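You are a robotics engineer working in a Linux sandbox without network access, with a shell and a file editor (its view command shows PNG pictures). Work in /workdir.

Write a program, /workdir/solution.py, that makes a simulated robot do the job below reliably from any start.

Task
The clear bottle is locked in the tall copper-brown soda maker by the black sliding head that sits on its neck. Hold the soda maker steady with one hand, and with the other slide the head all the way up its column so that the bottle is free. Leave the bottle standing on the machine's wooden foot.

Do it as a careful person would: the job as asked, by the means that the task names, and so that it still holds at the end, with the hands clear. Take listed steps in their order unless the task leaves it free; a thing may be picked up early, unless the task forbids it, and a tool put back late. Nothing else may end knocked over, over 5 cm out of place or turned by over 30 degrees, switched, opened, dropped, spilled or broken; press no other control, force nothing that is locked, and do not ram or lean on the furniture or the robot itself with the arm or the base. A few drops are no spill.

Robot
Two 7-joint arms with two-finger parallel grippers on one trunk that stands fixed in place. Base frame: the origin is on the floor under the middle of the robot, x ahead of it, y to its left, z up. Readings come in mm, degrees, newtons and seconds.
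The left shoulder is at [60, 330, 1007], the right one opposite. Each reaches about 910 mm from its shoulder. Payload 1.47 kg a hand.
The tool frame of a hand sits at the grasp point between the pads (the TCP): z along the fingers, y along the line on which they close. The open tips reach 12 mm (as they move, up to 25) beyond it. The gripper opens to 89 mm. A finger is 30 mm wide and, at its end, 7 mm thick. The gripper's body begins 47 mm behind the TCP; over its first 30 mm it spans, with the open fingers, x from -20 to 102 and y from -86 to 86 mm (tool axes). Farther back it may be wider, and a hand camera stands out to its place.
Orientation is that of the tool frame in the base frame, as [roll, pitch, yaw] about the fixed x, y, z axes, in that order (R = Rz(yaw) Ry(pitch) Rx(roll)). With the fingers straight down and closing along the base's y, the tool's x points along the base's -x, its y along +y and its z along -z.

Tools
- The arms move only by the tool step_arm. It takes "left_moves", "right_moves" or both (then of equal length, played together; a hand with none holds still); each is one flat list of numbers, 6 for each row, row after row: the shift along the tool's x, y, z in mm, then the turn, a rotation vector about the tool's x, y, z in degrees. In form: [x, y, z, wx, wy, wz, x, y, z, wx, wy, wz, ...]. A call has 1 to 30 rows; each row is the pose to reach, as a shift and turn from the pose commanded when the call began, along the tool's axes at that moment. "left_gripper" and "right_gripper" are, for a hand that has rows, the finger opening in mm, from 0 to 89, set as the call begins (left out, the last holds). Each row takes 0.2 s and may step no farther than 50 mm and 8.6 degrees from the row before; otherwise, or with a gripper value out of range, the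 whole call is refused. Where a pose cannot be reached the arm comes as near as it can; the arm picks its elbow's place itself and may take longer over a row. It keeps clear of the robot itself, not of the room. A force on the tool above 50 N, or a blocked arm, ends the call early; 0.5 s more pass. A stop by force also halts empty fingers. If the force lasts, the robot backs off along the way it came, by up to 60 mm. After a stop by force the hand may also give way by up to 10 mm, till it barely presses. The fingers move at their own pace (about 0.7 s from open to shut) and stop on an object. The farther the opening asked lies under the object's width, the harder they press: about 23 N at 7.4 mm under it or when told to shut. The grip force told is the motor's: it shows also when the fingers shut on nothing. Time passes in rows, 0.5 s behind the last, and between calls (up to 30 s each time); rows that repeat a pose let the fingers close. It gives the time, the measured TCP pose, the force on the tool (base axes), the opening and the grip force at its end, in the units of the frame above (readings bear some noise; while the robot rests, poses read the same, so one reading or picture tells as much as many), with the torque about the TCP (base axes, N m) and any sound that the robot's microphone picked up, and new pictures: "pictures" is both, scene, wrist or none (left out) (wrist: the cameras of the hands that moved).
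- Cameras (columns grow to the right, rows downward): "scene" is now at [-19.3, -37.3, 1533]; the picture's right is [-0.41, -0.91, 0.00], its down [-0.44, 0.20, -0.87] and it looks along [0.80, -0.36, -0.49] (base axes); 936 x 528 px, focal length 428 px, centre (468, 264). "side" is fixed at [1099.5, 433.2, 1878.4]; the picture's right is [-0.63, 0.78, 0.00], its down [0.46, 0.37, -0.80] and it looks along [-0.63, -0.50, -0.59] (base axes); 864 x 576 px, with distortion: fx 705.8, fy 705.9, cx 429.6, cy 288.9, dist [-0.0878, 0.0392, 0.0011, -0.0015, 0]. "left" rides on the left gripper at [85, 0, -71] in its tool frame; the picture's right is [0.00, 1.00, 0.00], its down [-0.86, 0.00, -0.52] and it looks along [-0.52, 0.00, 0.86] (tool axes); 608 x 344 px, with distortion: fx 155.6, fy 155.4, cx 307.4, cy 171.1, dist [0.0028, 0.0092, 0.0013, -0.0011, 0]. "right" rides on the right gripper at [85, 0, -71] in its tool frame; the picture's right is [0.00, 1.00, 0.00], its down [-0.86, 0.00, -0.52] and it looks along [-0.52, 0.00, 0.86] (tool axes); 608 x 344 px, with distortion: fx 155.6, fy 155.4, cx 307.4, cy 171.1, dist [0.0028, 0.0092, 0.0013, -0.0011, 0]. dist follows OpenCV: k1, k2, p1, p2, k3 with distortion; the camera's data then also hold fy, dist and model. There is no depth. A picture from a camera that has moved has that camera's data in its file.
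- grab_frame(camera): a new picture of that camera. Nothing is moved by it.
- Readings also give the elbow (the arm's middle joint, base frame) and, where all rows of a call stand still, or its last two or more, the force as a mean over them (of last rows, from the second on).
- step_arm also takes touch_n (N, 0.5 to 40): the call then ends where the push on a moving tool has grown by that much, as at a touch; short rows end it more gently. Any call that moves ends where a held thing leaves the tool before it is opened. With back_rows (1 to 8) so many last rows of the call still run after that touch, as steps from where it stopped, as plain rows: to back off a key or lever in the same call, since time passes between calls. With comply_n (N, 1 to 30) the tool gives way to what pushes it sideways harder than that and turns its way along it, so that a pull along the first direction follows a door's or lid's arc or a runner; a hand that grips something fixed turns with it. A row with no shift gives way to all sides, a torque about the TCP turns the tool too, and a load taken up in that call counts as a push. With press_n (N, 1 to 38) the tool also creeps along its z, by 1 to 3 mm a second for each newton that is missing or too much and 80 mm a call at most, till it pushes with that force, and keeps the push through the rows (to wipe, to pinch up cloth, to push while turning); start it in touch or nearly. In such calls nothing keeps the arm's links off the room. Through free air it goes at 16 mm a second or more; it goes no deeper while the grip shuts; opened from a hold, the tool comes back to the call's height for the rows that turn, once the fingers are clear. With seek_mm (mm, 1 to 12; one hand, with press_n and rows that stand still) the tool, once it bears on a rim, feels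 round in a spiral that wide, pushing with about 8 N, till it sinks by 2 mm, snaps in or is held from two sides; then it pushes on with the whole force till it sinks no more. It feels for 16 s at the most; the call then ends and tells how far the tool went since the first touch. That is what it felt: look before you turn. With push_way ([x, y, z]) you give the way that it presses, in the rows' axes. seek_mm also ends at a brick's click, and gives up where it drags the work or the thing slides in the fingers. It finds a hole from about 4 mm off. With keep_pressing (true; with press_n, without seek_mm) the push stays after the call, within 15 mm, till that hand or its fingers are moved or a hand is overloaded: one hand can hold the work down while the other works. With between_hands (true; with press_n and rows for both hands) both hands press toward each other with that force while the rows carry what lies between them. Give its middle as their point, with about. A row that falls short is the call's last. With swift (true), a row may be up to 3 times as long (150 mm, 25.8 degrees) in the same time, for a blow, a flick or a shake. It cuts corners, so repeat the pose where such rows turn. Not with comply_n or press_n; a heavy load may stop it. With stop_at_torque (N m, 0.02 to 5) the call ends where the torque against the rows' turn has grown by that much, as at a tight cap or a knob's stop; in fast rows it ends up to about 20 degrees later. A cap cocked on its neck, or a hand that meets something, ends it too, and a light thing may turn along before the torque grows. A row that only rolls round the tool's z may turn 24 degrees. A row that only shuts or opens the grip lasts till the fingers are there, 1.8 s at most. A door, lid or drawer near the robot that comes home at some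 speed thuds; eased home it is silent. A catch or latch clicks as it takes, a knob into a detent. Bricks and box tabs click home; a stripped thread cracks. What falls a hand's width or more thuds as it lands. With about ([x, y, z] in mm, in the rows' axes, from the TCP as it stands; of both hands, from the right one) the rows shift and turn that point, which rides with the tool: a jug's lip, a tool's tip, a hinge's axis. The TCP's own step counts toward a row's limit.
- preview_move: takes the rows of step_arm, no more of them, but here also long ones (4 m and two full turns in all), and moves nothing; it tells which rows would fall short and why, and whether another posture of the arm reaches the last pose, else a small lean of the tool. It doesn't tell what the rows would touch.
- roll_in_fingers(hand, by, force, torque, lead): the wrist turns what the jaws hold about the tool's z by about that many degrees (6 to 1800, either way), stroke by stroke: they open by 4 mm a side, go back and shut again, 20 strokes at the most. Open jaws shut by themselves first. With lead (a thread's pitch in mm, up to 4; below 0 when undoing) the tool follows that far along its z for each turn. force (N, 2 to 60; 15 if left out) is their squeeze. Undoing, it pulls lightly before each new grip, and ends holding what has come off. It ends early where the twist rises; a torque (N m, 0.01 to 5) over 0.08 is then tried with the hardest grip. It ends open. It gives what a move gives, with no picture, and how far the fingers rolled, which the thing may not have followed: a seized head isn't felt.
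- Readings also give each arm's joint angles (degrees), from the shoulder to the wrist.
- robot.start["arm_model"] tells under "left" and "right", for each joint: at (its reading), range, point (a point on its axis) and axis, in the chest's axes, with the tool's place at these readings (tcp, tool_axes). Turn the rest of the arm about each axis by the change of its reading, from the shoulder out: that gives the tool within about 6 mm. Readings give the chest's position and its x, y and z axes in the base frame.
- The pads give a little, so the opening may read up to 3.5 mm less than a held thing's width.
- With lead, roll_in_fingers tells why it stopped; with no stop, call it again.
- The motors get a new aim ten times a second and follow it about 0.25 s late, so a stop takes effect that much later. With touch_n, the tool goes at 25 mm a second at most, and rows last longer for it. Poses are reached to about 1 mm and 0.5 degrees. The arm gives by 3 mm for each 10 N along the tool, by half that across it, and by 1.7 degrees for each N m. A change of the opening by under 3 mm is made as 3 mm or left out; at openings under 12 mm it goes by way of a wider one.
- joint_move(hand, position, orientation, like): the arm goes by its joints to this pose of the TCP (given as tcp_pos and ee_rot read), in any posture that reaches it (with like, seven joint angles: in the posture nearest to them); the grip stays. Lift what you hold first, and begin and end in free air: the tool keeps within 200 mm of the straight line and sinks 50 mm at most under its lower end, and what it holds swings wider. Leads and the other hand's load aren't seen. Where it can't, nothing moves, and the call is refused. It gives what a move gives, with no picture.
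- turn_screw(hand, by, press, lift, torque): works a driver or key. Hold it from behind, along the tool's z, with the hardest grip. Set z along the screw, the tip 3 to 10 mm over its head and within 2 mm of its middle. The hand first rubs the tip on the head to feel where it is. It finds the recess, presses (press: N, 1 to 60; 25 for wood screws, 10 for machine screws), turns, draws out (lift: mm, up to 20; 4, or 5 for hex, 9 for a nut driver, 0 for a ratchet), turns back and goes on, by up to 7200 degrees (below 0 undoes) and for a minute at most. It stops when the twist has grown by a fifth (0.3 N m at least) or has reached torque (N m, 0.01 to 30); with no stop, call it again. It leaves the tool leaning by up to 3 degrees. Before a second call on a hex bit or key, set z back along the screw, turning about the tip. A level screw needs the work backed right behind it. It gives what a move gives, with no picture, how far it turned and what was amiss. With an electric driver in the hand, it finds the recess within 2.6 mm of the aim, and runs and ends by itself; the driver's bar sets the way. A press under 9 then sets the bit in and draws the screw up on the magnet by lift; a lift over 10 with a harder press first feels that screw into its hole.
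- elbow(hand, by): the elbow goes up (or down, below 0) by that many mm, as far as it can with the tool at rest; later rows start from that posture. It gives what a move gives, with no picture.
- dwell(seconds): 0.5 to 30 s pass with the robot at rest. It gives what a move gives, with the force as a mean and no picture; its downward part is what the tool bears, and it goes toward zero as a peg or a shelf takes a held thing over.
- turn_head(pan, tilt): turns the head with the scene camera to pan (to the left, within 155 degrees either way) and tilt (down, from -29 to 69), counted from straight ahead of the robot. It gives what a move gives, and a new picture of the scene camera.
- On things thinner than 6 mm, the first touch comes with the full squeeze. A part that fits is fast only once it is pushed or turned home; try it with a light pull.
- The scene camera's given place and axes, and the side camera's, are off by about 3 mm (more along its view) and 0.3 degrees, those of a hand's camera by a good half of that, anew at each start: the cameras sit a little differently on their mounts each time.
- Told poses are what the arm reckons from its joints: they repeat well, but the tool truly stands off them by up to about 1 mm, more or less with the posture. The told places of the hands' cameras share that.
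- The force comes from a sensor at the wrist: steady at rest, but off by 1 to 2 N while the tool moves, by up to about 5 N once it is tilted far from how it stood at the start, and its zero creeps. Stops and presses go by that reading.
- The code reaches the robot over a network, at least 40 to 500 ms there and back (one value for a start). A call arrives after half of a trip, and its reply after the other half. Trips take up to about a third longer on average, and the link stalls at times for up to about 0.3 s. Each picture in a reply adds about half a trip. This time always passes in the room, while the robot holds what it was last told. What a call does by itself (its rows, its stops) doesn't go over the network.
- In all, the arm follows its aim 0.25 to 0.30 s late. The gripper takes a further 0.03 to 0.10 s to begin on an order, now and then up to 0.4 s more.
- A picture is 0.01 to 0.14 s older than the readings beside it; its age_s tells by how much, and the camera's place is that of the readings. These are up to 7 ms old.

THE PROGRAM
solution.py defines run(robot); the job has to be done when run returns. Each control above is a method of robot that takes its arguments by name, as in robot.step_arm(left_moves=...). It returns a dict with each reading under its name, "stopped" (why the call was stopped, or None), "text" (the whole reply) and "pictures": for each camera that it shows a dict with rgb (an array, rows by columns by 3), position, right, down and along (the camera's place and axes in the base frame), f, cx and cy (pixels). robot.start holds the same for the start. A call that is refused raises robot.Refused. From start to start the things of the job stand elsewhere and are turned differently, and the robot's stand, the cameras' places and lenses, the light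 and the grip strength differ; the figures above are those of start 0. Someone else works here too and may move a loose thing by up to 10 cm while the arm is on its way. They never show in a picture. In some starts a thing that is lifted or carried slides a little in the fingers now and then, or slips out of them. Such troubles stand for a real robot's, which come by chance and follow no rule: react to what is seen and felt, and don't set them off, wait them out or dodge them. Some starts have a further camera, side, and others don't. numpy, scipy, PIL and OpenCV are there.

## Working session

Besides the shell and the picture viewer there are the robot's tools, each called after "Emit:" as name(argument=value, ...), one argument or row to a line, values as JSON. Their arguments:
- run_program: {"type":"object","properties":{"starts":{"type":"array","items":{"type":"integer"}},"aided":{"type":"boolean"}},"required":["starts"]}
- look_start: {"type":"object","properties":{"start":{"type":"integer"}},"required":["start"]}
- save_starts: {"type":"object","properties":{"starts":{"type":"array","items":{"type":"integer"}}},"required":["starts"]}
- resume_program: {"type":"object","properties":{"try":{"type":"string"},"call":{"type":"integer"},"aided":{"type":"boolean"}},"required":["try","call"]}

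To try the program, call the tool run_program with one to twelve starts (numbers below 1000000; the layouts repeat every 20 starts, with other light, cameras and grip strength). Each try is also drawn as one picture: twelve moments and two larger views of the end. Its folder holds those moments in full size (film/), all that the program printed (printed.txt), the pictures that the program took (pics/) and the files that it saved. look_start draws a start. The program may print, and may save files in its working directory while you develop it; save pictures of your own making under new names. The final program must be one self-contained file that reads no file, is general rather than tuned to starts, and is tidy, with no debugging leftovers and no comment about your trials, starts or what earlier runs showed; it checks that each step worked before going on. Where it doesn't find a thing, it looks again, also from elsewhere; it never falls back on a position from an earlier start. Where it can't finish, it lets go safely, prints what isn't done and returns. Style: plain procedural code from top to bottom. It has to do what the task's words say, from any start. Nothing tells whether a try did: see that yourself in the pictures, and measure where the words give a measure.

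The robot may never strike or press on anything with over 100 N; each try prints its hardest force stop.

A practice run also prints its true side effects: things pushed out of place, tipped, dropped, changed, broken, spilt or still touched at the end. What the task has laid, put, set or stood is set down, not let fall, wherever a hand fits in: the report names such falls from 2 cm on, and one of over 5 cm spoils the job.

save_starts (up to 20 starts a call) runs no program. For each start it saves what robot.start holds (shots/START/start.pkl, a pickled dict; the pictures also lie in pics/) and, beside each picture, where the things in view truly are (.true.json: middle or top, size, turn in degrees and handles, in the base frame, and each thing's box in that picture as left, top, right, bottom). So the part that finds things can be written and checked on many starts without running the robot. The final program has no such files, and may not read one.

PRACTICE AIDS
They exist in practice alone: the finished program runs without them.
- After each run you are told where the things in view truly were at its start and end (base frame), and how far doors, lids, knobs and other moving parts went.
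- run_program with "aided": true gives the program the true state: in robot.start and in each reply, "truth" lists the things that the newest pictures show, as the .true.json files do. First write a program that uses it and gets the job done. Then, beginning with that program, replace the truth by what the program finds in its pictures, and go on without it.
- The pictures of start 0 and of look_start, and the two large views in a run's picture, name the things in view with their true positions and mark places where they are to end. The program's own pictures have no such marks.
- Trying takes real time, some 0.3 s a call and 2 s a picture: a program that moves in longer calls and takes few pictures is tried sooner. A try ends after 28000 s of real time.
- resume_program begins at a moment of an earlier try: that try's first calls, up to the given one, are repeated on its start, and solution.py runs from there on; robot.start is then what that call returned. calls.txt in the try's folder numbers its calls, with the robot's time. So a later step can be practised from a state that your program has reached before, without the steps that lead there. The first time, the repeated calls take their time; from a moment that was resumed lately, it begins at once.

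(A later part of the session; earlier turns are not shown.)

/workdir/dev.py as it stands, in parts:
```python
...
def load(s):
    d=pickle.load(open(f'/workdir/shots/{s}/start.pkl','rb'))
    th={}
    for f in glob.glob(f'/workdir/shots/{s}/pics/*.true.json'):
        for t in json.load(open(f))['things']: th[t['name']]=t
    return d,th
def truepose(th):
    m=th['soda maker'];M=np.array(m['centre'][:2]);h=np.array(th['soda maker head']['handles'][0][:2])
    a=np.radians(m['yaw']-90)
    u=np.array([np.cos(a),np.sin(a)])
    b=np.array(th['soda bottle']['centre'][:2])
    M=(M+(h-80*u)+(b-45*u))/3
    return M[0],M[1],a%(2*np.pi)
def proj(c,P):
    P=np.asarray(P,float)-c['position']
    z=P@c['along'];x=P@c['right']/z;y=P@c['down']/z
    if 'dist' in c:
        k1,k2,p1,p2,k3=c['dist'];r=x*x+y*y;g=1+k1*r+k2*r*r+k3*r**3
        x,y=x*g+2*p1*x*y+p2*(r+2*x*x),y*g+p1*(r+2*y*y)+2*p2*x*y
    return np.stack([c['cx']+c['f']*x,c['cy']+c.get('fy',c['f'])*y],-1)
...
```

View /workdir/pics/room.png

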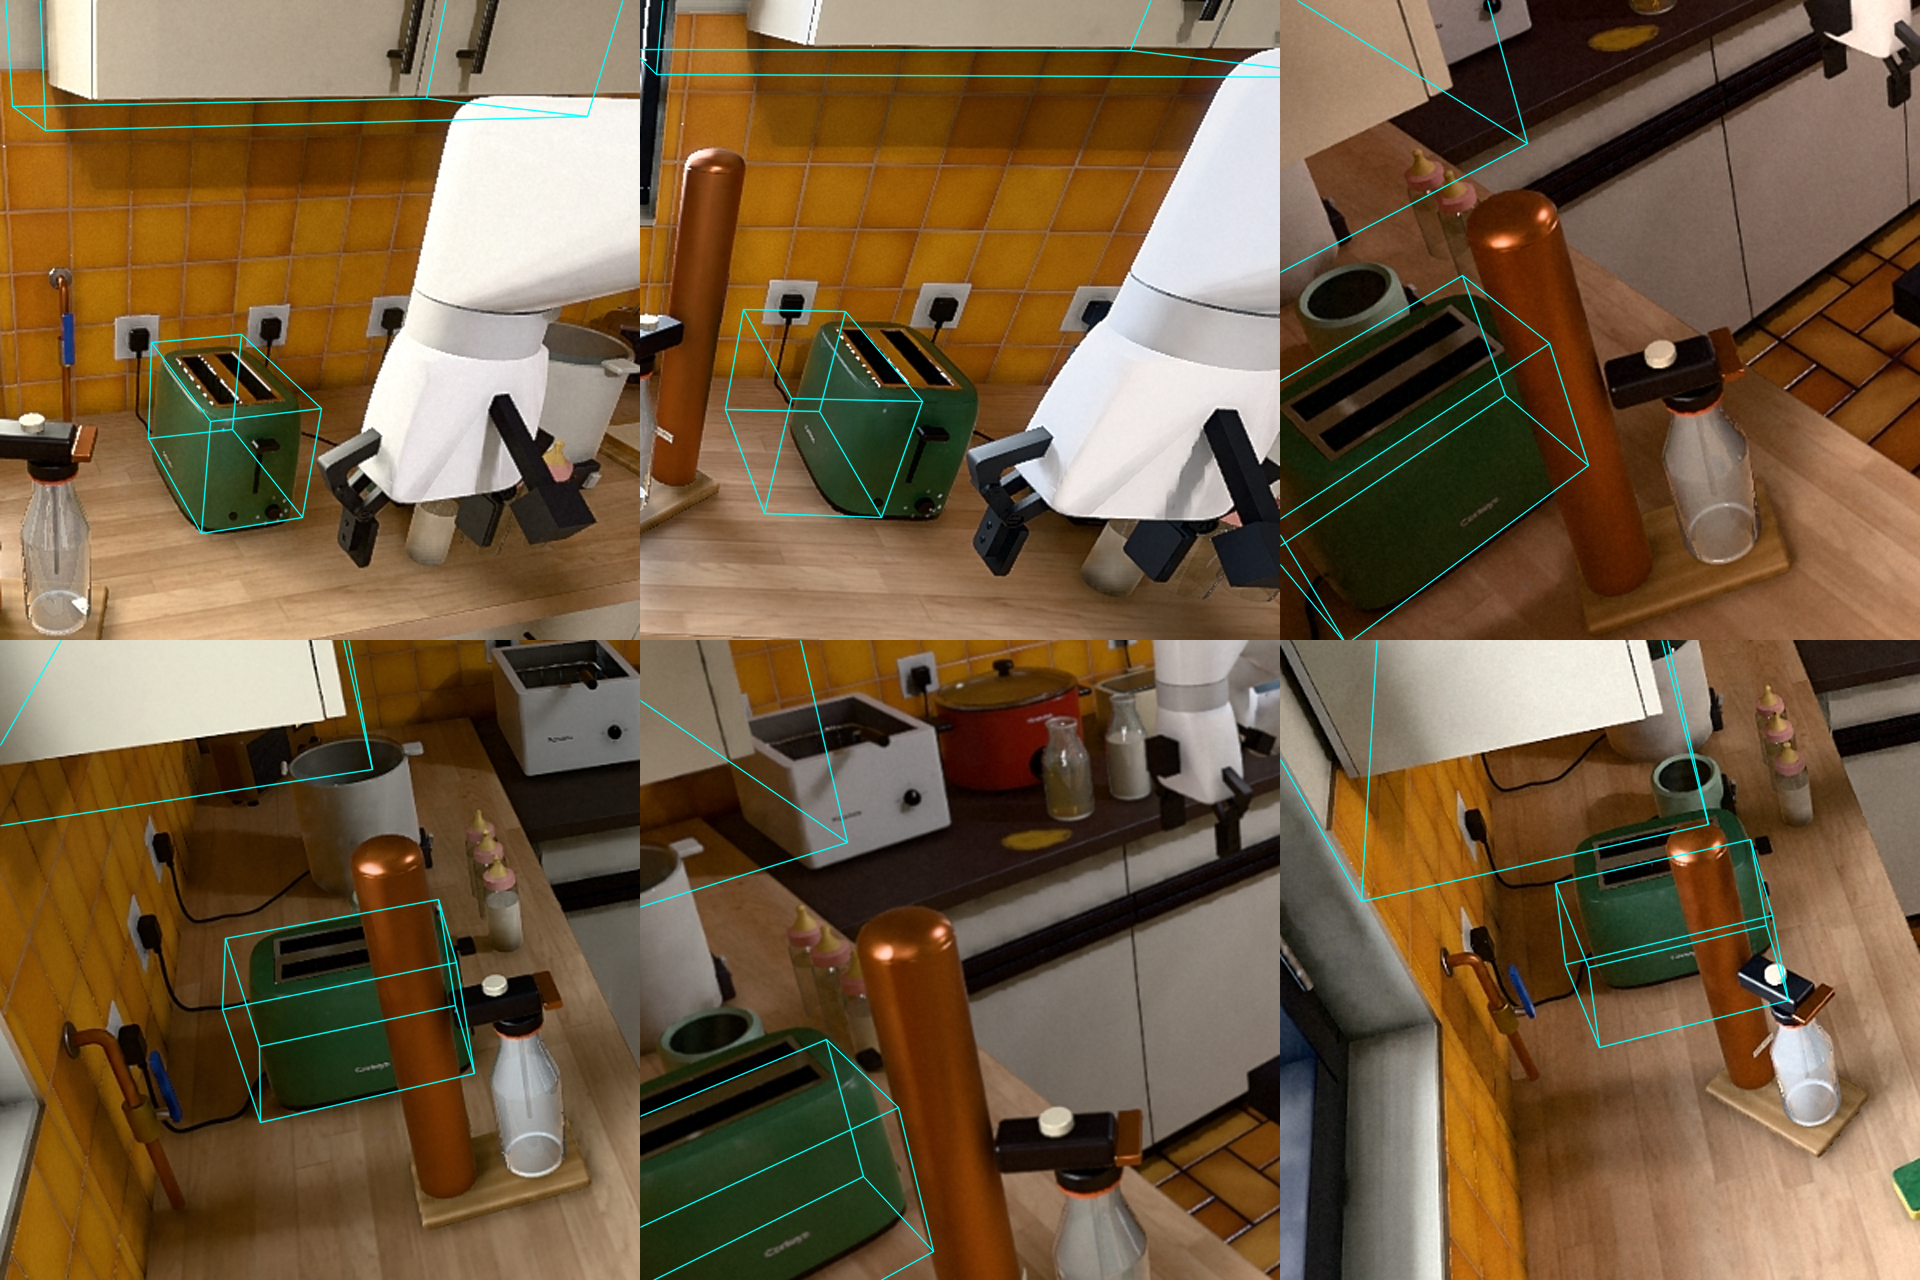

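```bash
cd /workdir; mkdir -p parts; cat > parts/a_head.py <<'E'
"""Free the bottle in the soda maker: one hand grips the column, the other slides the head up by its tab.

Lengths are in mm. A place of the machine is (x, y, z, facing, rise): the middle of its foot's underside,
the direction from the column to the tab (radians), and how far the head stands above its locked height.
"""
import cv2
import numpy as np
from scipy.ndimage import map_coordinates
from scipy.spatial.transform import Rotation

# The machine in its own axes: u forward, v to the side, w up from the counter.
FOOT = (-100.0, 100.0, 60.0, 0.0, 16.0)        # boxes: u from, u to, half width, w from, w to
HEAD = (-24.0, 70.0, 20.0, 242.0, 273.0)
TAB = (70.0, 90.0, 30.0, 254.0, 262.0)
COLUMN = (-58.0, 34.0, 16.0, 450.0)            # upright cylinders: u, radius, w from, w to
COLLAR = (45.0, 25.0, 220.0, 242.0)
BUTTON = (25.0, 12.0, 273.0, 284.0)
BOTTLE = (45.0, 40.0, 16.0, 140.0)
TOP = 468.0
TRAVEL = 152.0

# The kitchen, as far as the arms have to keep off it.
COUNTER = 910.0
KEEP_OUT = (((480, -2000, 0), (2000, 2000, COUNTER + 110)),        # the counter and low things on it
            ((715, -2000, 0), (2000, 2000, COUNTER + 185)),        # appliances toward the wall
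            ((560, -2000, 0), (2000, -520, COUNTER + 185)),        # bottles near the corner
            ((750, -2000, 1470), (2000, 2000, 3000)),              # wall cupboards
            ((880, -2000, 0), (2000, 2000, 3000)),                 # tap and wall
            ((-2000, -2000, 0), (2000, -850, COUNTER + 350)),      # the side counter
            ((-2000, -2000, 0), (-400, 2000, 3000)),               # what stands behind the robot
            ((-200, -500, 0), (200, 500, 760)),                    # the robot's own table, mast and head
            ((-110, -40, 0), (-10, 40, 1500)),
            ((-150, -120, 1460), (30, 120, 1650)))

# The grips.
HOLD_HEIGHT = 208.0       # beside the bottle's neck, under the head
HOLD_TILT = np.radians(12.0)
HOLD_SHORT = 6.0          # the grasp point stays this far before the column's axis
HOLD_STANDOFF = 140.0
TAB_OPENING = 24.0
TAB_STANDOFF = 110.0
TIP = 25.0                # nearly shut fingers reach this far beyond the grasp point
TIP_GAP = 4.0             # left between the finger tips and the head's face

OTHER = {"left": "right", "right": "left"}
UP = np.array([0.0, 0.0, 1.0])


class Unfinished(Exception):
    """The job cannot go on; the text says what is missing."""


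def unit(v):
    return v / np.linalg.norm(v, axis=-1, keepdims=True)


def level(angle):
    return np.array([np.cos(angle), np.sin(angle), 0.0])


def machine_axes(place):
    return np.column_stack([level(place[3]), level(place[3] + np.pi / 2), UP])


def to_base(place, points):
    return np.asarray(points, float) @ machine_axes(place).T + place[:3]


def to_machine(place, points):
    return (np.asarray(points, float) - place[:3]) @ machine_axes(place)


def tool_pose(reading, hand):
    turn = Rotation.from_euler("xyz", reading[hand + "_ee_rot"], degrees=True).as_matrix()
    return np.array(reading[hand + "_tcp_pos"], float), turn


def joints(reading, hand):
    return np.radians(reading[hand + "_joint angles"])


E
cat > parts/b_arm.py <<'E'
# ---------------------------------------------------------------- the arms' kinematics

def arm_model(start, hand):
    model = start["arm_model"][hand]
    origin, axes = np.array(start["chest position"]), np.array(start["chest axes"])
    return {"at": np.radians(model["at"]), "range": np.radians(model["range"]),
            "point": np.array(model["point"]) @ axes + origin, "axis": unit(np.array(model["axis"]) @ axes),
            "tcp": np.array(model["tcp"]) @ axes + origin,
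            "tool": Rotation.from_matrix((np.array(model["tool_axes"]) @ axes).T).as_matrix()}


def forward(arm, q):
    """For postures q (n x 7): the tool's place and axes, and each joint's point and axis."""
    turn, shift, points, axes = np.tile(np.eye(3), (len(q), 1, 1)), np.zeros((len(q), 3)), [], []
    for i in range(7):
        points.append(turn @ arm["point"][i] + shift)
        axes.append(turn @ arm["axis"][i])
        cross = np.cross(np.eye(3), arm["axis"][i])
        angle = (q[:, i] - arm["at"][i])[:, None, None]
        turn = turn @ (np.eye(3) + np.sin(angle) * cross + (1 - np.cos(angle)) * (cross @ cross))
        shift = points[-1] - turn @ arm["point"][i]
    return turn @ arm["tcp"] + shift, turn @ arm["tool"], np.stack(points, 1), np.stack(axes, 1)


def inverse(arm, position, turn, q, steps=25):
    """Bring each of the postures q to the tool pose; also tells which ones got there."""
    low, high = arm["range"][:, 0] + 0.08, arm["range"][:, 1] - 0.08
    for _ in range(steps):
        tcp, tool, points, axes = forward(arm, q)
        error = np.hstack([position - tcp, 200 * Rotation.from_matrix(turn @ tool.transpose(0, 2, 1)).as_rotvec()])
        reached = np.linalg.norm(error, axis=1) < 0.5
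        if reached.all():
            break
        slope = np.concatenate([np.cross(axes, tcp[:, None] - points), 200 * axes], axis=2)
        step = (slope @ np.linalg.solve(slope.transpose(0, 2, 1) @ slope + 60 * np.eye(6), error[..., None]))[..., 0]
        q = np.clip(q + step / np.maximum(1, np.abs(step).max(1, keepdims=True) / 0.5), low, high)
    return q, reached


def arm_balls(arm, q):
    """Balls that enclose the arm and its hand: centres (n x m x 3) and radii (m)."""
    tcp, tool, point, axis = forward(arm, q)
    balls = [(point[:, 1] + share * (point[:, 2] - point[:, 1]), 65) for share in (0.3, 0.6, 0.9)]
    balls += [(point[:, 3], 95)]
    balls += [(point[:, 4] + back * axis[:, 4], 55) for back in (130, 190, 250, 310)]
    balls += [(point[:, 4] + back * axis[:, 4] - 48 * axis[:, 5], 44) for back in (0, 50, 100)]
    balls += [(point[:, 4], 46)]
    hand = [(0, 0, -250, 42), (0, 0, -200, 40), (0, 0, -155, 39), (0, 18, -115, 34), (0, -18, -115, 34),
            (0, 27, -70, 28), (0, -27, -70, 28), (0, 70, -62, 15), (0, -70, -62, 15), (88, 0, -80, 24),
            (0, 48, -25, 16), (0, -48, -25, 16), (0, 48, 5, 16), (0, -48, 5, 16)]
    balls += [(tcp + tool @ np.array(ball[:3], float), ball[3]) for ball in hand]
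    return np.stack([ball[0] for ball in balls], 1), np.array([ball[1] for ball in balls], float)


def box_distance(points, low, high):
    out = np.maximum(np.asarray(low) - points, points - np.asarray(high))
    return np.linalg.norm(np.maximum(out, 0), axis=-1) + np.minimum(out.max(-1), 0)


def room_gap(balls):
    centres, radii = balls
    return np.min([(box_distance(centres, low, high) - radii).min(-1) for low, high in KEEP_OUT], axis=0)


def machine_gap(balls, place):
    centres, radii = balls
    return (box_distance(to_machine(place, centres), (-95, -40, 0), (90, 40, TOP)) - radii).min(-1)


def arm_gap(balls, others):
    """For each posture of one arm, its distance from all the given postures of the other."""
    centres, radii = balls
    other_centres, other_radii = others[0].reshape(-1, 3), np.tile(others[1], len(others[0]))
    apart = np.linalg.norm(centres[:, :, None] - other_centres, axis=-1)
    return (apart - radii[:, None] - other_radii).min((1, 2))


# ---------------------------------------------------------------- choosing the grips

def hold_pose(place, slant, back=0.0):
    """The hand at the column, coming from `slant` off the machine's front, camera on top."""
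    z = -np.cos(HOLD_TILT) * level(place[3] + slant) - np.sin(HOLD_TILT) * UP
    x = unit(UP - z * z[2])
    return to_base(place, (COLUMN[0], 0, HOLD_HEIGHT)) - (HOLD_SHORT + back) * z, np.column_stack([x, np.cross(z, x), z])


def tab_pose(place, slant, roll, back=0.0):
    """The hand at the tab, one finger over it and one under it, camera to the side given by `roll`."""
    z = -level(place[3] + slant)
    y = roll * UP
    tips = (HEAD[1] + TIP_GAP + 15 * abs(np.sin(slant)), 0, (TAB[3] + TAB[4]) / 2 + place[4])
    return to_base(place, tips) - (TIP + back) * z, np.column_stack([np.cross(y, z), y, z])


def lack(value, wanted):
    return np.maximum(0, 1 - value / wanted) ** 2


def rate_postures(arm, poses, now):
    """Postures that lead through the poses, the best first: (cost, posture at each pose)."""
    seeds = np.random.default_rng(0).uniform(arm["range"][:, 0], arm["range"][:, 1], (150, 7))
    seeds[:100] = now + (seeds[:100] - now) * np.linspace(0, 1, 100)[:, None]
    q, reached = inverse(arm, *poses[0], seeds, steps=45)
    course = q[reached][:, None]
    for pose in poses[1:]:
        if not len(course):
            return []
        q, reached = inverse(arm, *pose, course[:, -1])
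        course = np.concatenate([course, q[:, None]], 1)[reached]
    if not len(course):
        return []
    flat = course.reshape(-1, 7)
    gap = room_gap(arm_balls(arm, flat)).reshape(len(course), -1).min(1)
    points = forward(arm, flat)[2].reshape(len(course), -1, 7, 3)
    stretch = np.linalg.norm(points[:, :, 4] - points[:, :, 1], axis=-1).max(1)
    full = np.linalg.norm(np.diff(arm["point"][[1, 3, 4]], axis=0), axis=1).sum()
    margin = np.minimum(course - arm["range"][:, 0], arm["range"][:, 1] - course).min((1, 2))
    elbow = (points[:, :, 3, 2] - (points[:, :, 1, 2] + points[:, :, 4, 2]) / 2).min(1)
    cost = (3 * lack(gap, 25) + 6 * lack(full - stretch, 50) + 5 * lack(margin, 0.5) + lack(elbow, 120)
            + 0.06 * ((course[:, -1] - now) ** 2).sum(1) + 0.5 * (np.diff(course, axis=1) ** 2).sum((1, 2)))
    return [(cost[i], course[i]) for i in np.argsort(cost) if gap[i] > -8][:4]


def choose_grips(arms, reading, place, holder=None):
    """Which hand holds and which lifts, from what direction, in what posture; the best first."""
    plans = []
    for hand in [holder] if holder else ["left", "right"]:
        side, lifter = (1 if hand == "right" else -1), OTHER[hand]
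        holds, lifts = [], []
        for degrees, price in ((70, 2.0), (75, 0.9), (82, 0.3), (90, 0.0), (100, 0.0), (112, 0.1), (125, 0.2)):
            slant = side * np.radians(degrees)
            poses = [hold_pose(place, slant, back) for back in (0, HOLD_STANDOFF / 2, HOLD_STANDOFF)]
            holds += [(cost + price, slant, course)
                      for cost, course in rate_postures(arms[hand], poses, joints(reading, hand))]
        if not holds:
            continue
        risen = np.r_[place[:4], TRAVEL + 10]
        for degrees in (0, -12, 12, -24, 24, -36, 36):
            for roll in (1, -1):
                slant = np.radians(degrees)
                poses = [tab_pose(risen, slant, roll, TAB_STANDOFF), tab_pose(risen, slant, roll),
                         tab_pose(place, slant, roll), tab_pose(place, slant, roll, TAB_STANDOFF)]
                lifts += [(cost + (degrees / 20) ** 2, slant, roll, course)
                          for cost, course in rate_postures(arms[lifter], poses, joints(reading, lifter))]
        for hold in sorted(holds, key=lambda item: item[0])[:8]:
            for lift in sorted(lifts, key=lambda item: item[0])[:20]:
                gap = arm_gap(arm_balls(arms[lifter], lift[3]), arm_balls(arms[hand], hold[2][[0, -1]])).min()
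                if gap > 0:
                    plans.append({"cost": hold[0] + lift[0] + 3 * lack(gap, 70), "holder": hand, "lifter": lifter,
                                  "hold_slant": hold[1], "tab_slant": lift[1], "roll": lift[2],
                                  hand: hold[2][-1], lifter: lift[3][-1]})
    return sorted(plans, key=lambda plan: plan["cost"])


def find_way(arms, reading, hand, goal, place):
    """Postures that lead the arm to the goal posture clear of the room, the machine and the other arm."""
    arm, now = arms[hand], joints(reading, hand)
    others = arm_balls(arms[OTHER[hand]], joints(reading, OTHER[hand])[None])

    def gaps(q):
        balls = arm_balls(arm, q)
        return np.stack([room_gap(balls), machine_gap(balls, place), arm_gap(balls, others)], 1)

    wanted, at_ends = np.array([50.0, 120.0, 70.0]), gaps(np.array([now, goal]))
    share = np.linspace(0, 1, 25)[:, None]
    needed = np.minimum(wanted, np.minimum(at_ends[0] - 4 + 150 * share, at_ends[1] - 4 + 150 * (1 - share)))
    rng = np.random.default_rng(0)
    for spread in np.linspace(0, 1.2, 500):
        bend = spread * rng.normal(size=(2, 7))
        way = now + share * (goal - now) + np.sin(np.pi * share) * (bend[0] + 0.5 * bend[1] * np.cos(np.pi * share))
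        inside = (way[1:-1] > arm["range"][:, 0] + 0.05).all() and (way[1:-1] < arm["range"][:, 1] - 0.05).all()
        if inside and (gaps(way) >= needed).all():
            return way
    return None


E
cat > plantest.py <<'E'
import time,sys
from dev import *
exec(open('parts/a_head.py').read()+open('parts/b_arm.py').read())
np.set_printoptions(linewidth=200,suppress=True)
for s in map(int,sys.argv[1:]) if sys.argv[1:] else range(20):
    d,th=load(s);p=truepose(th);place=np.array([p[0],p[1],910,p[2],0])
    arms={h:arm_model(d,h) for h in OTHER}
    t=time.time();P=choose_grips(arms,d,place);t1=time.time()-t
    if not P: print(s,'none');continue
    b=P[0];r=dict(d);o=[]
    for h in (b['holder'],b['lifter']):
        w=find_way(arms,r,h,b[h],place);r[h+'_joint angles']=np.degrees(b[h])
        o.append(None if w is None else round(np.degrees(np.abs(np.diff(w,axis=0)).max(1).sum())))
    print(s,round(np.degrees(p[2])),b['holder'],'cost %.1f'%b['cost'],np.degrees([b['hold_slant'],b['tab_slant']]).round(),b['roll'],np.degrees(b[b['holder']]).round(),np.degrees(b[b['lifter']]).round(),o,'%.1f %.1f'%(t1,time.time()-t))
E
python3 plantest.py
```

```text
0 152 right cost 6.9 [ 82. -12.] -1 [ 33.  52. -88.  94. 127. 111. -99.] [ 42.  14.  -4. 120.  -2. -45. -87.] [None, 167] 2.2 3.2
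1 171 right cost 14.4 [70.  0.] -1 [  28.  104. -127.   95. -158.  121.  -54.] [  45.   -0.    7.  117. -116.   50.   37.] [None, 170] 2.1 3.0
2 157 right cost 4.1 [100.   0.] 1 [  50.   52.  -94.  101.  125.  126. -103.] [  17.  -39.   21.  144. -144.   18. -111.] [178, 124] 3.5 3.9
3 none
4 102 right cost 3.0 [100. -12.] 1 [103. -54. -53. 145.  55. -52. -84.] [ 128.  -47. -106.   89.   49.   65.  -12.] [179, 122] 2.2 2.5
5 251 left cost 2.5 [-125.    0.] -1 [  51.  -17.  -32.  129.   97.   30. -117.] [ 84. -65. -74. 124.  31.  40.  -2.] [130, 149] 2.2 2.4
6 151 right cost 5.6 [82.  0.] -1 [  60.   65. -104.  111.  140.  107.  -90.] [ 21.  -2.  14. 141.   9. -50. -95.] [234, 175] 2.3 2.8
7 197 left cost 6.2 [-100.   12.] -1 [  41.   24.  -37.   90.   96.   78. -107.] [  2. -65.   5. 165. 114.  27. -22.] [135, 178] 3.6 3.7
8 183 left cost 3.3 [-90.   0.] 1 [ 130.  -50. -102.   86.   31.   58.  -90.] [  92.  -33.  -22.  147. -109.   77.   26.] [74, 178] 3.9 4.2
9 none
10 141 right cost 5.6 [ 82. -12.] -1 [  67.   72. -109.  117.  144.   99.  -84.] [ 118.  -54.  -86.  131.  -23.  -24. -123.] [239, 149] 2.4 2.8
11 196 left cost 5.0 [-82.  12.] -1 [  43.   18.  -33.   96.   99.   56. -107.] [-36. -57.  36. 156. 131.  51. -17.] [138, None] 2.2 2.9
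12 224 left cost 4.7 [-112.  -12.] -1 [  51.   14.  -43.  102.   98.   62. -109.] [ 16. -42. -14. 150. 119.  30. -42.] [137, 198] 2.4 2.6
13 142 right cost 4.8 [ 90. -12.] -1 [  63.   67. -106.  114.  141.  108.  -89.] [ 110.  -53.  -80.  138.  -19.  -26. -125.] [236, 151] 2.9 3.5
14 157 right cost 4.4 [ 90. -12.] -1 [ 55.  58. -98. 104. 133. 118. -97.] [ 46. -14. -16. 154.  -7. -50. -89.] [192, 175] 3.8 4.4
15 129 right cost 6.2 [90.  0.] 1 [  66.   69. -108.  117.  141.   96.  -86.] [ 45.   2. -27. 114. 125.  41. -42.] [237, 156] 2.3 2.8
16 133 right cost 4.1 [112. -12.] -1 [  39.   53.  -91.   96.  127.  120. -101.] [ 118.  -64.  -80.  132.  -18.  -15. -135.] [221, 140] 2.5 3.0
17 none
18 141 right cost 4.1 [100.   0.] -1 [  52.   52.  -96.  105.  127.  113. -100.] [ 47.  -3. -25. 142. -21. -51. -78.] [188, 176] 2.4 2.8
19 166 right cost 7.5 [ 70. -12.] -1 [  59.   63. -103.  110.  138.  111.  -93.] [ 119.  -50.  -64.  136. -145.   54.   16.] [233, 152] 2.2 2.9
```

```bash
cd /workdir; cat > probe.py <<'E'
import time,sys
from dev import *
exec(open('parts/a_head.py').read()+open('parts/b_arm.py').read())
np.set_printoptions(linewidth=220,suppress=True)
for s in (3,9,17,1):
    d,th=load(s);p=truepose(th);place=np.array([p[0],p[1],910,p[2],0])
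    arm=arm_model(d,'right')
    for deg in (70,76,82):
        seeds=np.random.default_rng(0).uniform(arm['range'][:,0],arm['range'][:,1],(1500,7))
        q,ok=inverse(arm,*hold_pose(place,np.radians(deg)),seeds,80);q=q[ok]
        if not len(q): print(s,deg,'none');continue
        q2,ok2=inverse(arm,*hold_pose(place,np.radians(deg),HOLD_STANDOFF),q,60)
        B=arm_balls(arm,q);g=room_gap(B);g2=room_gap(arm_balls(arm,q2));P=forward(arm,q)[2]
        st=np.linalg.norm(P[:,4]-P[:,1],axis=1)
        print(s,deg,len(q),'best gap',g.max().round())
        for i in list(np.argsort(-np.minimum(g,g2))[:2])+list(np.argsort(st)[:2]):
            print('   ',np.degrees(q[i]).round(),'gap',g[i].round(),g2[i].round(),ok2[i],'stretch',st[i].round(),'elbow',P[i,3].round(),'housing',B[0][i,8].round())
E
python3 probe.py
```

```text
3 70 519 best gap -48.0
    [ 163.  -60. -113.   65.   14.   17.  -70.] gap -48.0 -11.0 True stretch 606.0 elbow [ 327. -364. 1134.] housing [ 642. -211. 1101.]
    [ 163.  -60. -113.   65.   14.   17.  -70.] gap -48.0 -11.0 True stretch 606.0 elbow [ 327. -364. 1134.] housing [ 642. -211. 1101.]
    [ 161.  -64. -108.   65.   -0.   16.  -61.] gap -52.0 -13.0 True stretch 605.0 elbow [ 333. -373. 1119.] housing [ 651. -219. 1094.]
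    [-19.  64.  72.  65.   0.  16. -62.] gap -52.0 -13.0 True stretch 605.0 elbow [ 332. -372. 1119.] housing [ 650. -218. 1094.]
3 76 483 best gap -76.0
    [ 161.  -71. -100.   57.  -11.   27.  -60.] gap -76.0 -7.0 True stretch 620.0 elbow [ 342. -370. 1092.] housing [ 673. -238. 1093.]
    [ 161.  -71. -100.   58.  -11.   27.  -60.] gap -76.0 -7.0 True stretch 620.0 elbow [ 342. -370. 1093.] housing [ 673. -238. 1093.]
    [-18.  68.  75.  58.  -0.  27. -66.] gap -77.0 -9.0 True stretch 619.0 elbow [ 338. -366. 1106.] housing [ 667. -234. 1097.]
    [-18.  68.  75.  58.   0.  27. -66.] gap -77.0 -9.0 True stretch 619.0 elbow [ 338. -366. 1106.] housing [ 667. -234. 1097.]
3 82 445 best gap -112.0
    [166. -78. -89.  45. -23.  41. -60.] gap -112.0 -55.0 True stretch 637.0 elbow [ 351. -348. 1069.] housing [ 695. -254. 1093.]
    [166. -78. -90.  45. -22.  41. -61.] gap -112.0 -55.0 True stretch 637.0 elbow [ 350. -348. 1070.] housing [ 695. -254. 1093.]
    [ 167.  -71. -105.   46.   -0.   39.  -69.] gap -115.0 -61.0 True stretch 636.0 elbow [ 345. -345. 1092.] housing [ 686. -248. 1100.]
    [-13.  70.  75.  46.   1.  39. -69.] gap -115.0 -61.0 True stretch 636.0 elbow [ 345. -345. 1092.] housing [ 685. -248. 1100.]
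9 70 532 best gap -43.0
    [-159.  -93.   60.   64. -166.  112.  -67.] gap -43.0 -11.0 False stretch 608.0 elbow [ 351. -269. 1017.] housing [ 662. -424. 1099.]
    [  21.   93. -120.   64. -166.  112.  -68.] gap -43.0 -12.0 True stretch 608.0 elbow [ 351. -269. 1018.] housing [ 662. -424. 1099.]
    [-41.  71.  86.  64.  -1.  50. -74.] gap -105.0 -77.0 True stretch 608.0 elbow [ 305. -473. 1097.] housing [ 656. -420. 1105.]
    [-41.  71.  86.  64.  -1.  50. -73.] gap -105.0 -77.0 True stretch 608.0 elbow [ 305. -473. 1097.] housing [ 656. -420. 1104.]
9 76 466 best gap -87.0
    [-167.  -89.   60.   49. -164.  112.  -70.] gap -87.0 -67.0 False stretch 633.0 elbow [ 355. -310. 1038.] housing [ 684. -435. 1101.]
    [  13.   89. -120.   49. -164.  112.  -70.] gap -87.0 -34.0 True stretch 633.0 elbow [ 355. -310. 1038.] housing [ 684. -435. 1101.]
    [-33.  73.  84.  49.   0.  64. -76.] gap -140.0 -116.0 True stretch 632.0 elbow [ 324. -441. 1089.] housing [ 678. -432. 1107.]
    [-33.  73.  85.  49.  -1.  64. -76.] gap -139.0 -116.0 True stretch 632.0 elbow [ 324. -441. 1088.] housing [ 678. -433. 1107.]
9 82 none
17 70 505 best gap -26.0
    [-164.  -90.   64.   61. -168.  122.  -71.] gap -26.0 -22.0 False stretch 613.0 elbow [ 355. -297. 1031.] housing [ 655. -476. 1102.]
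    [  16.   89. -115.   61. -168.  122.  -71.] gap -26.0 -10.0 True stretch 613.0 elbow [ 355. -297. 1033.] housing [ 655. -476. 1102.]
    [-45.  73.  88.  61.  -1.  62. -76.] gap -110.0 -88.0 True stretch 613.0 elbow [ 296. -490. 1092.] housing [ 650. -473. 1107.]
    [-45.  73.  89.  61.  -2.  62. -76.] gap -110.0 -88.0 True stretch 613.0 elbow [ 296. -491. 1091.] housing [ 650. -473. 1107.]
17 76 530 best gap -79.0
    [   6.   85. -114.   43. -167.  120.  -74.] gap -79.0 -38.0 False stretch 639.0 elbow [ 354. -346. 1052.] housing [ 678. -485. 1105.]
    [   6.   86. -115.   43. -167.  120.  -74.] gap -79.0 -42.0 False stretch 639.0 elbow [ 354. -346. 1052.] housing [ 678. -485. 1105.]
    [-35.  74.  85.  43.   0.  77. -78.] gap -143.0 -92.0 False stretch 639.0 elbow [ 321. -449. 1085.] housing [ 673. -484. 1109.]
    [-12.  77.  78.   3.   1.  95. -78.] gap -137.0 -99.0 False stretch 639.0 elbow [ 352. -342. 1064.] housing [ 673. -484. 1109.]
17 82 none
1 70 497 best gap -4.0
    [  30.  108. -135.   80. -156.   99.  -53.] gap -4.0 17.0 True stretch 571.0 elbow [ 330. -219.  951.] housing [ 639. -338. 1089.]
    [  30.  108. -134.   80. -157.   99.  -54.] gap -4.0 16.0 True stretch 571.0 elbow [ 330. -217.  953.] housing [ 639. -337. 1089.]
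    [-41.  66.  84.  81.  -0.  25. -68.] gap -31.0 15.0 True stretch 569.0 elbow [ 298. -466. 1122.] housing [ 623. -326. 1099.]
    [-41.  66.  84.  81.  -1.  25. -67.] gap -31.0 15.0 True stretch 569.0 elbow [ 299. -467. 1120.] housing [ 624. -327. 1099.]
1 76 506 best gap -33.0
    [-153. -103.   48.   72. -156.  103.  -58.] gap -33.0 4.0 True stretch 590.0 elbow [ 339. -231.  975.] housing [ 657. -350. 1091.]
    [  28.  103. -131.   72. -157.  104.  -59.] gap -33.0 5.0 True stretch 590.0 elbow [ 338. -229.  977.] housing [ 656. -349. 1092.]
    [-38.  68.  84.  73.  -0.  35. -71.] gap -63.0 -32.0 True stretch 588.0 elbow [ 308. -458. 1111.] housing [ 642. -341. 1102.]
    [142. -69. -95.  73.  -1.  35. -70.] gap -63.0 -31.0 True stretch 588.0 elbow [ 308. -459. 1108.] housing [ 643. -342. 1101.]
1 82 539 best gap -68.0
    [  23.   98. -129.   62. -156.  106.  -62.] gap -68.0 -5.0 True stretch 611.0 elbow [ 347. -253. 1000.] housing [ 676. -361. 1095.]
    [  23.   98. -129.   62. -157.  106.  -62.] gap -68.0 -5.0 True stretch 611.0 elbow [ 347. -252. 1000.] housing [ 676. -361. 1095.]
    [-34.  70.  84.  63.  -0.  47. -73.] gap -99.0 -79.0 True stretch 610.0 elbow [ 320. -441. 1100.] housing [ 663. -355. 1104.]
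    [146. -70. -96.  63.  -0.  47. -73.] gap -99.0 -79.0 True stretch 610.0 elbow [ 320. -441. 1100.] housing [ 663. -355. 1104.]
```

```bash
cd /workdir; python3 - <<'E'
s=open('parts/b_arm.py').read()
s=s.replace("""    balls = [(point[:, 1] + share""","""    up_arm = axis[:, 4] * np.sign((arm["point"][3] - arm["point"][4]) @ arm["axis"][4])
    balls = [(point[:, 1] + share""").replace("back * axis[:, 4]","back * up_arm")
open('parts/b_arm.py','w').write(s)
E
cat > ballov.py <<'E'
from dev import *
exec(open('parts/a_head.py').read()+open('parts/b_arm.py').read())
ims=[]
for s,cn in [(0,'side'),(9,'side'),(17,'scene'),(11,'scene'),(1,'side'),(16,'side')]:
    d,th=load(s);c=d['pictures'][cn];im=c['rgb'].copy()
    for h in OTHER:
        C,r=arm_balls(arm_model(d,h),joints(d,h)[None])
        for k,(p,rr) in enumerate(zip(C[0],r)):
            z=(p-c['position'])@c['along']
            if z>150: cv2.circle(im,tuple(proj(c,p).astype(int).tolist()),int(rr*c['f']/z),(255,0,0) if 8<=k<=10 else (0,160,255),1)
    ims.append(np.pad(im,((0,576-im.shape[0]),(0,936-im.shape[1]),(0,0))))
cv2.imwrite('pics/balls.png',np.vstack([np.hstack(ims[i:i+2]) for i in (0,2,4)])[...,::-1])
E
python3 ballov.py; python3 plantest.py
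```

```text
0 152 right cost 4.7 [ 90. -12.] -1 [ -44.   32.   30.   77.   66.   73. -102.] [ 42.  14.  -4. 120.  -2. -45. -87.] [258, 167] 2.1 2.3
1 171 right cost 4.5 [82.  0.] -1 [ 130.  -58. -104.   69.   21.   59.  -83.] [  45.   -0.    7.  117. -116.   50.   37.] [76, 170] 2.1 2.2
2 157 right cost 3.6 [90. 12.] -1 [  36.    1.  -44.  114.   86.   72. -112.] [  92.  -36.  -26.  148. -116.   68.   26.] [106, 160] 3.5 3.7
3 none
4 102 right cost 2.0 [90.  0.] 1 [ 29. -19.   4. 150.  38. -34. -27.] [ 41.  14. -50. 107. 102.  91. -26.] [150, 133] 2.2 2.6
5 251 left cost 1.8 [-125.    0.] -1 [  51.  -17.  -32.  129.   97.   30. -117.] [ 28.  -1. -50. 119.  88.  92. -29.] [130, 125] 2.1 2.4
6 151 right cost 3.4 [90.  0.] -1 [  18.   18.  -33.   96.   93.   74. -108.] [ 21.  -2.  14. 141.   9. -50. -95.] [113, 175] 2.2 2.4
7 197 left cost 4.7 [-90.   0.] 1 [  59.   13.  -47.  104.   99.   62. -109.] [ -1. -66.  24. 160. 143.  11. 148.] [137, 200] 3.4 3.8
8 183 right cost 3.1 [90.  0.] -1 [ -10.   36.    5.   66.   74.   96. -104.] [ 89. -13. -15. 131. -99.  80.  29.] [129, 163] 3.6 3.9
9 181 right cost 8.7 [ 70. -12.] -1 [-53.  56.  69.  65.  27.  66. -87.] [  46.   12.   14.  103. -113.   54.   31.] [243, 174] 1.7 1.9
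10 141 right cost 3.6 [100. -12.] -1 [  12.   22.  -29.   90.   93.   76. -107.] [ 118.  -54.  -86.  131.  -23.  -24. -123.] [114, 149] 2.2 2.4
11 196 left cost 4.7 [-82. -12.] 1 [  43.   18.  -33.   96.   99.   56. -107.] [  28.  -41.    0.  151. -127.   31.   41.] [138, 143] 3.1 3.3
12 224 left cost 3.6 [-112.    0.] -1 [  51.   14.  -43.  102.   98.   62. -109.] [-54. -34.  28. 146. 111.  82. -25.] [137, 181] 2.2 2.4
13 142 right cost 3.5 [100. -12.] -1 [  19.   17.  -33.   96.   93.   75. -109.] [ 110.  -53.  -80.  138.  -19.  -26. -125.] [113, 153] 2.3 2.5
14 157 right cost 3.6 [ 90. -12.] -1 [  26.   14.  -38.  101.   91.   78. -110.] [ 46. -14. -16. 154.  -7. -50. -89.] [111, 175] 3.3 3.5
15 129 right cost 4.8 [100.   0.] 1 [  23.   13.  -37.  102.   96.   63. -109.] [ 45.   2. -27. 114. 125.  41. -42.] [117, 156] 1.9 2.1
16 133 right cost 3.5 [100. -12.] -1 [  26.    4.  -41.  111.   90.   66. -111.] [ 118.  -64.  -80.  132.  -18.  -15. -135.] [112, 140] 2.1 2.3
17 187 right cost 13.8 [ 70. -24.] -1 [-36.  53.  30.  44.  54.  93. -93.] [   4.   31.   73.  103. -129.   70.   21.] [171, 162] 1.5 1.9
18 141 right cost 3.5 [100.   0.] -1 [  21.   13.  -37.  102.   91.   76. -110.] [ 47.  -3. -25. 142. -21. -51. -78.] [111, 176] 2.2 2.5
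19 166 right cost 3.6 [90. 12.] -1 [  -8.   33.   -8.   71.   82.   89. -104.] [  59.   -3.    0.  121. -107.   61.   33.] [114, 166] 2.0 2.2
```

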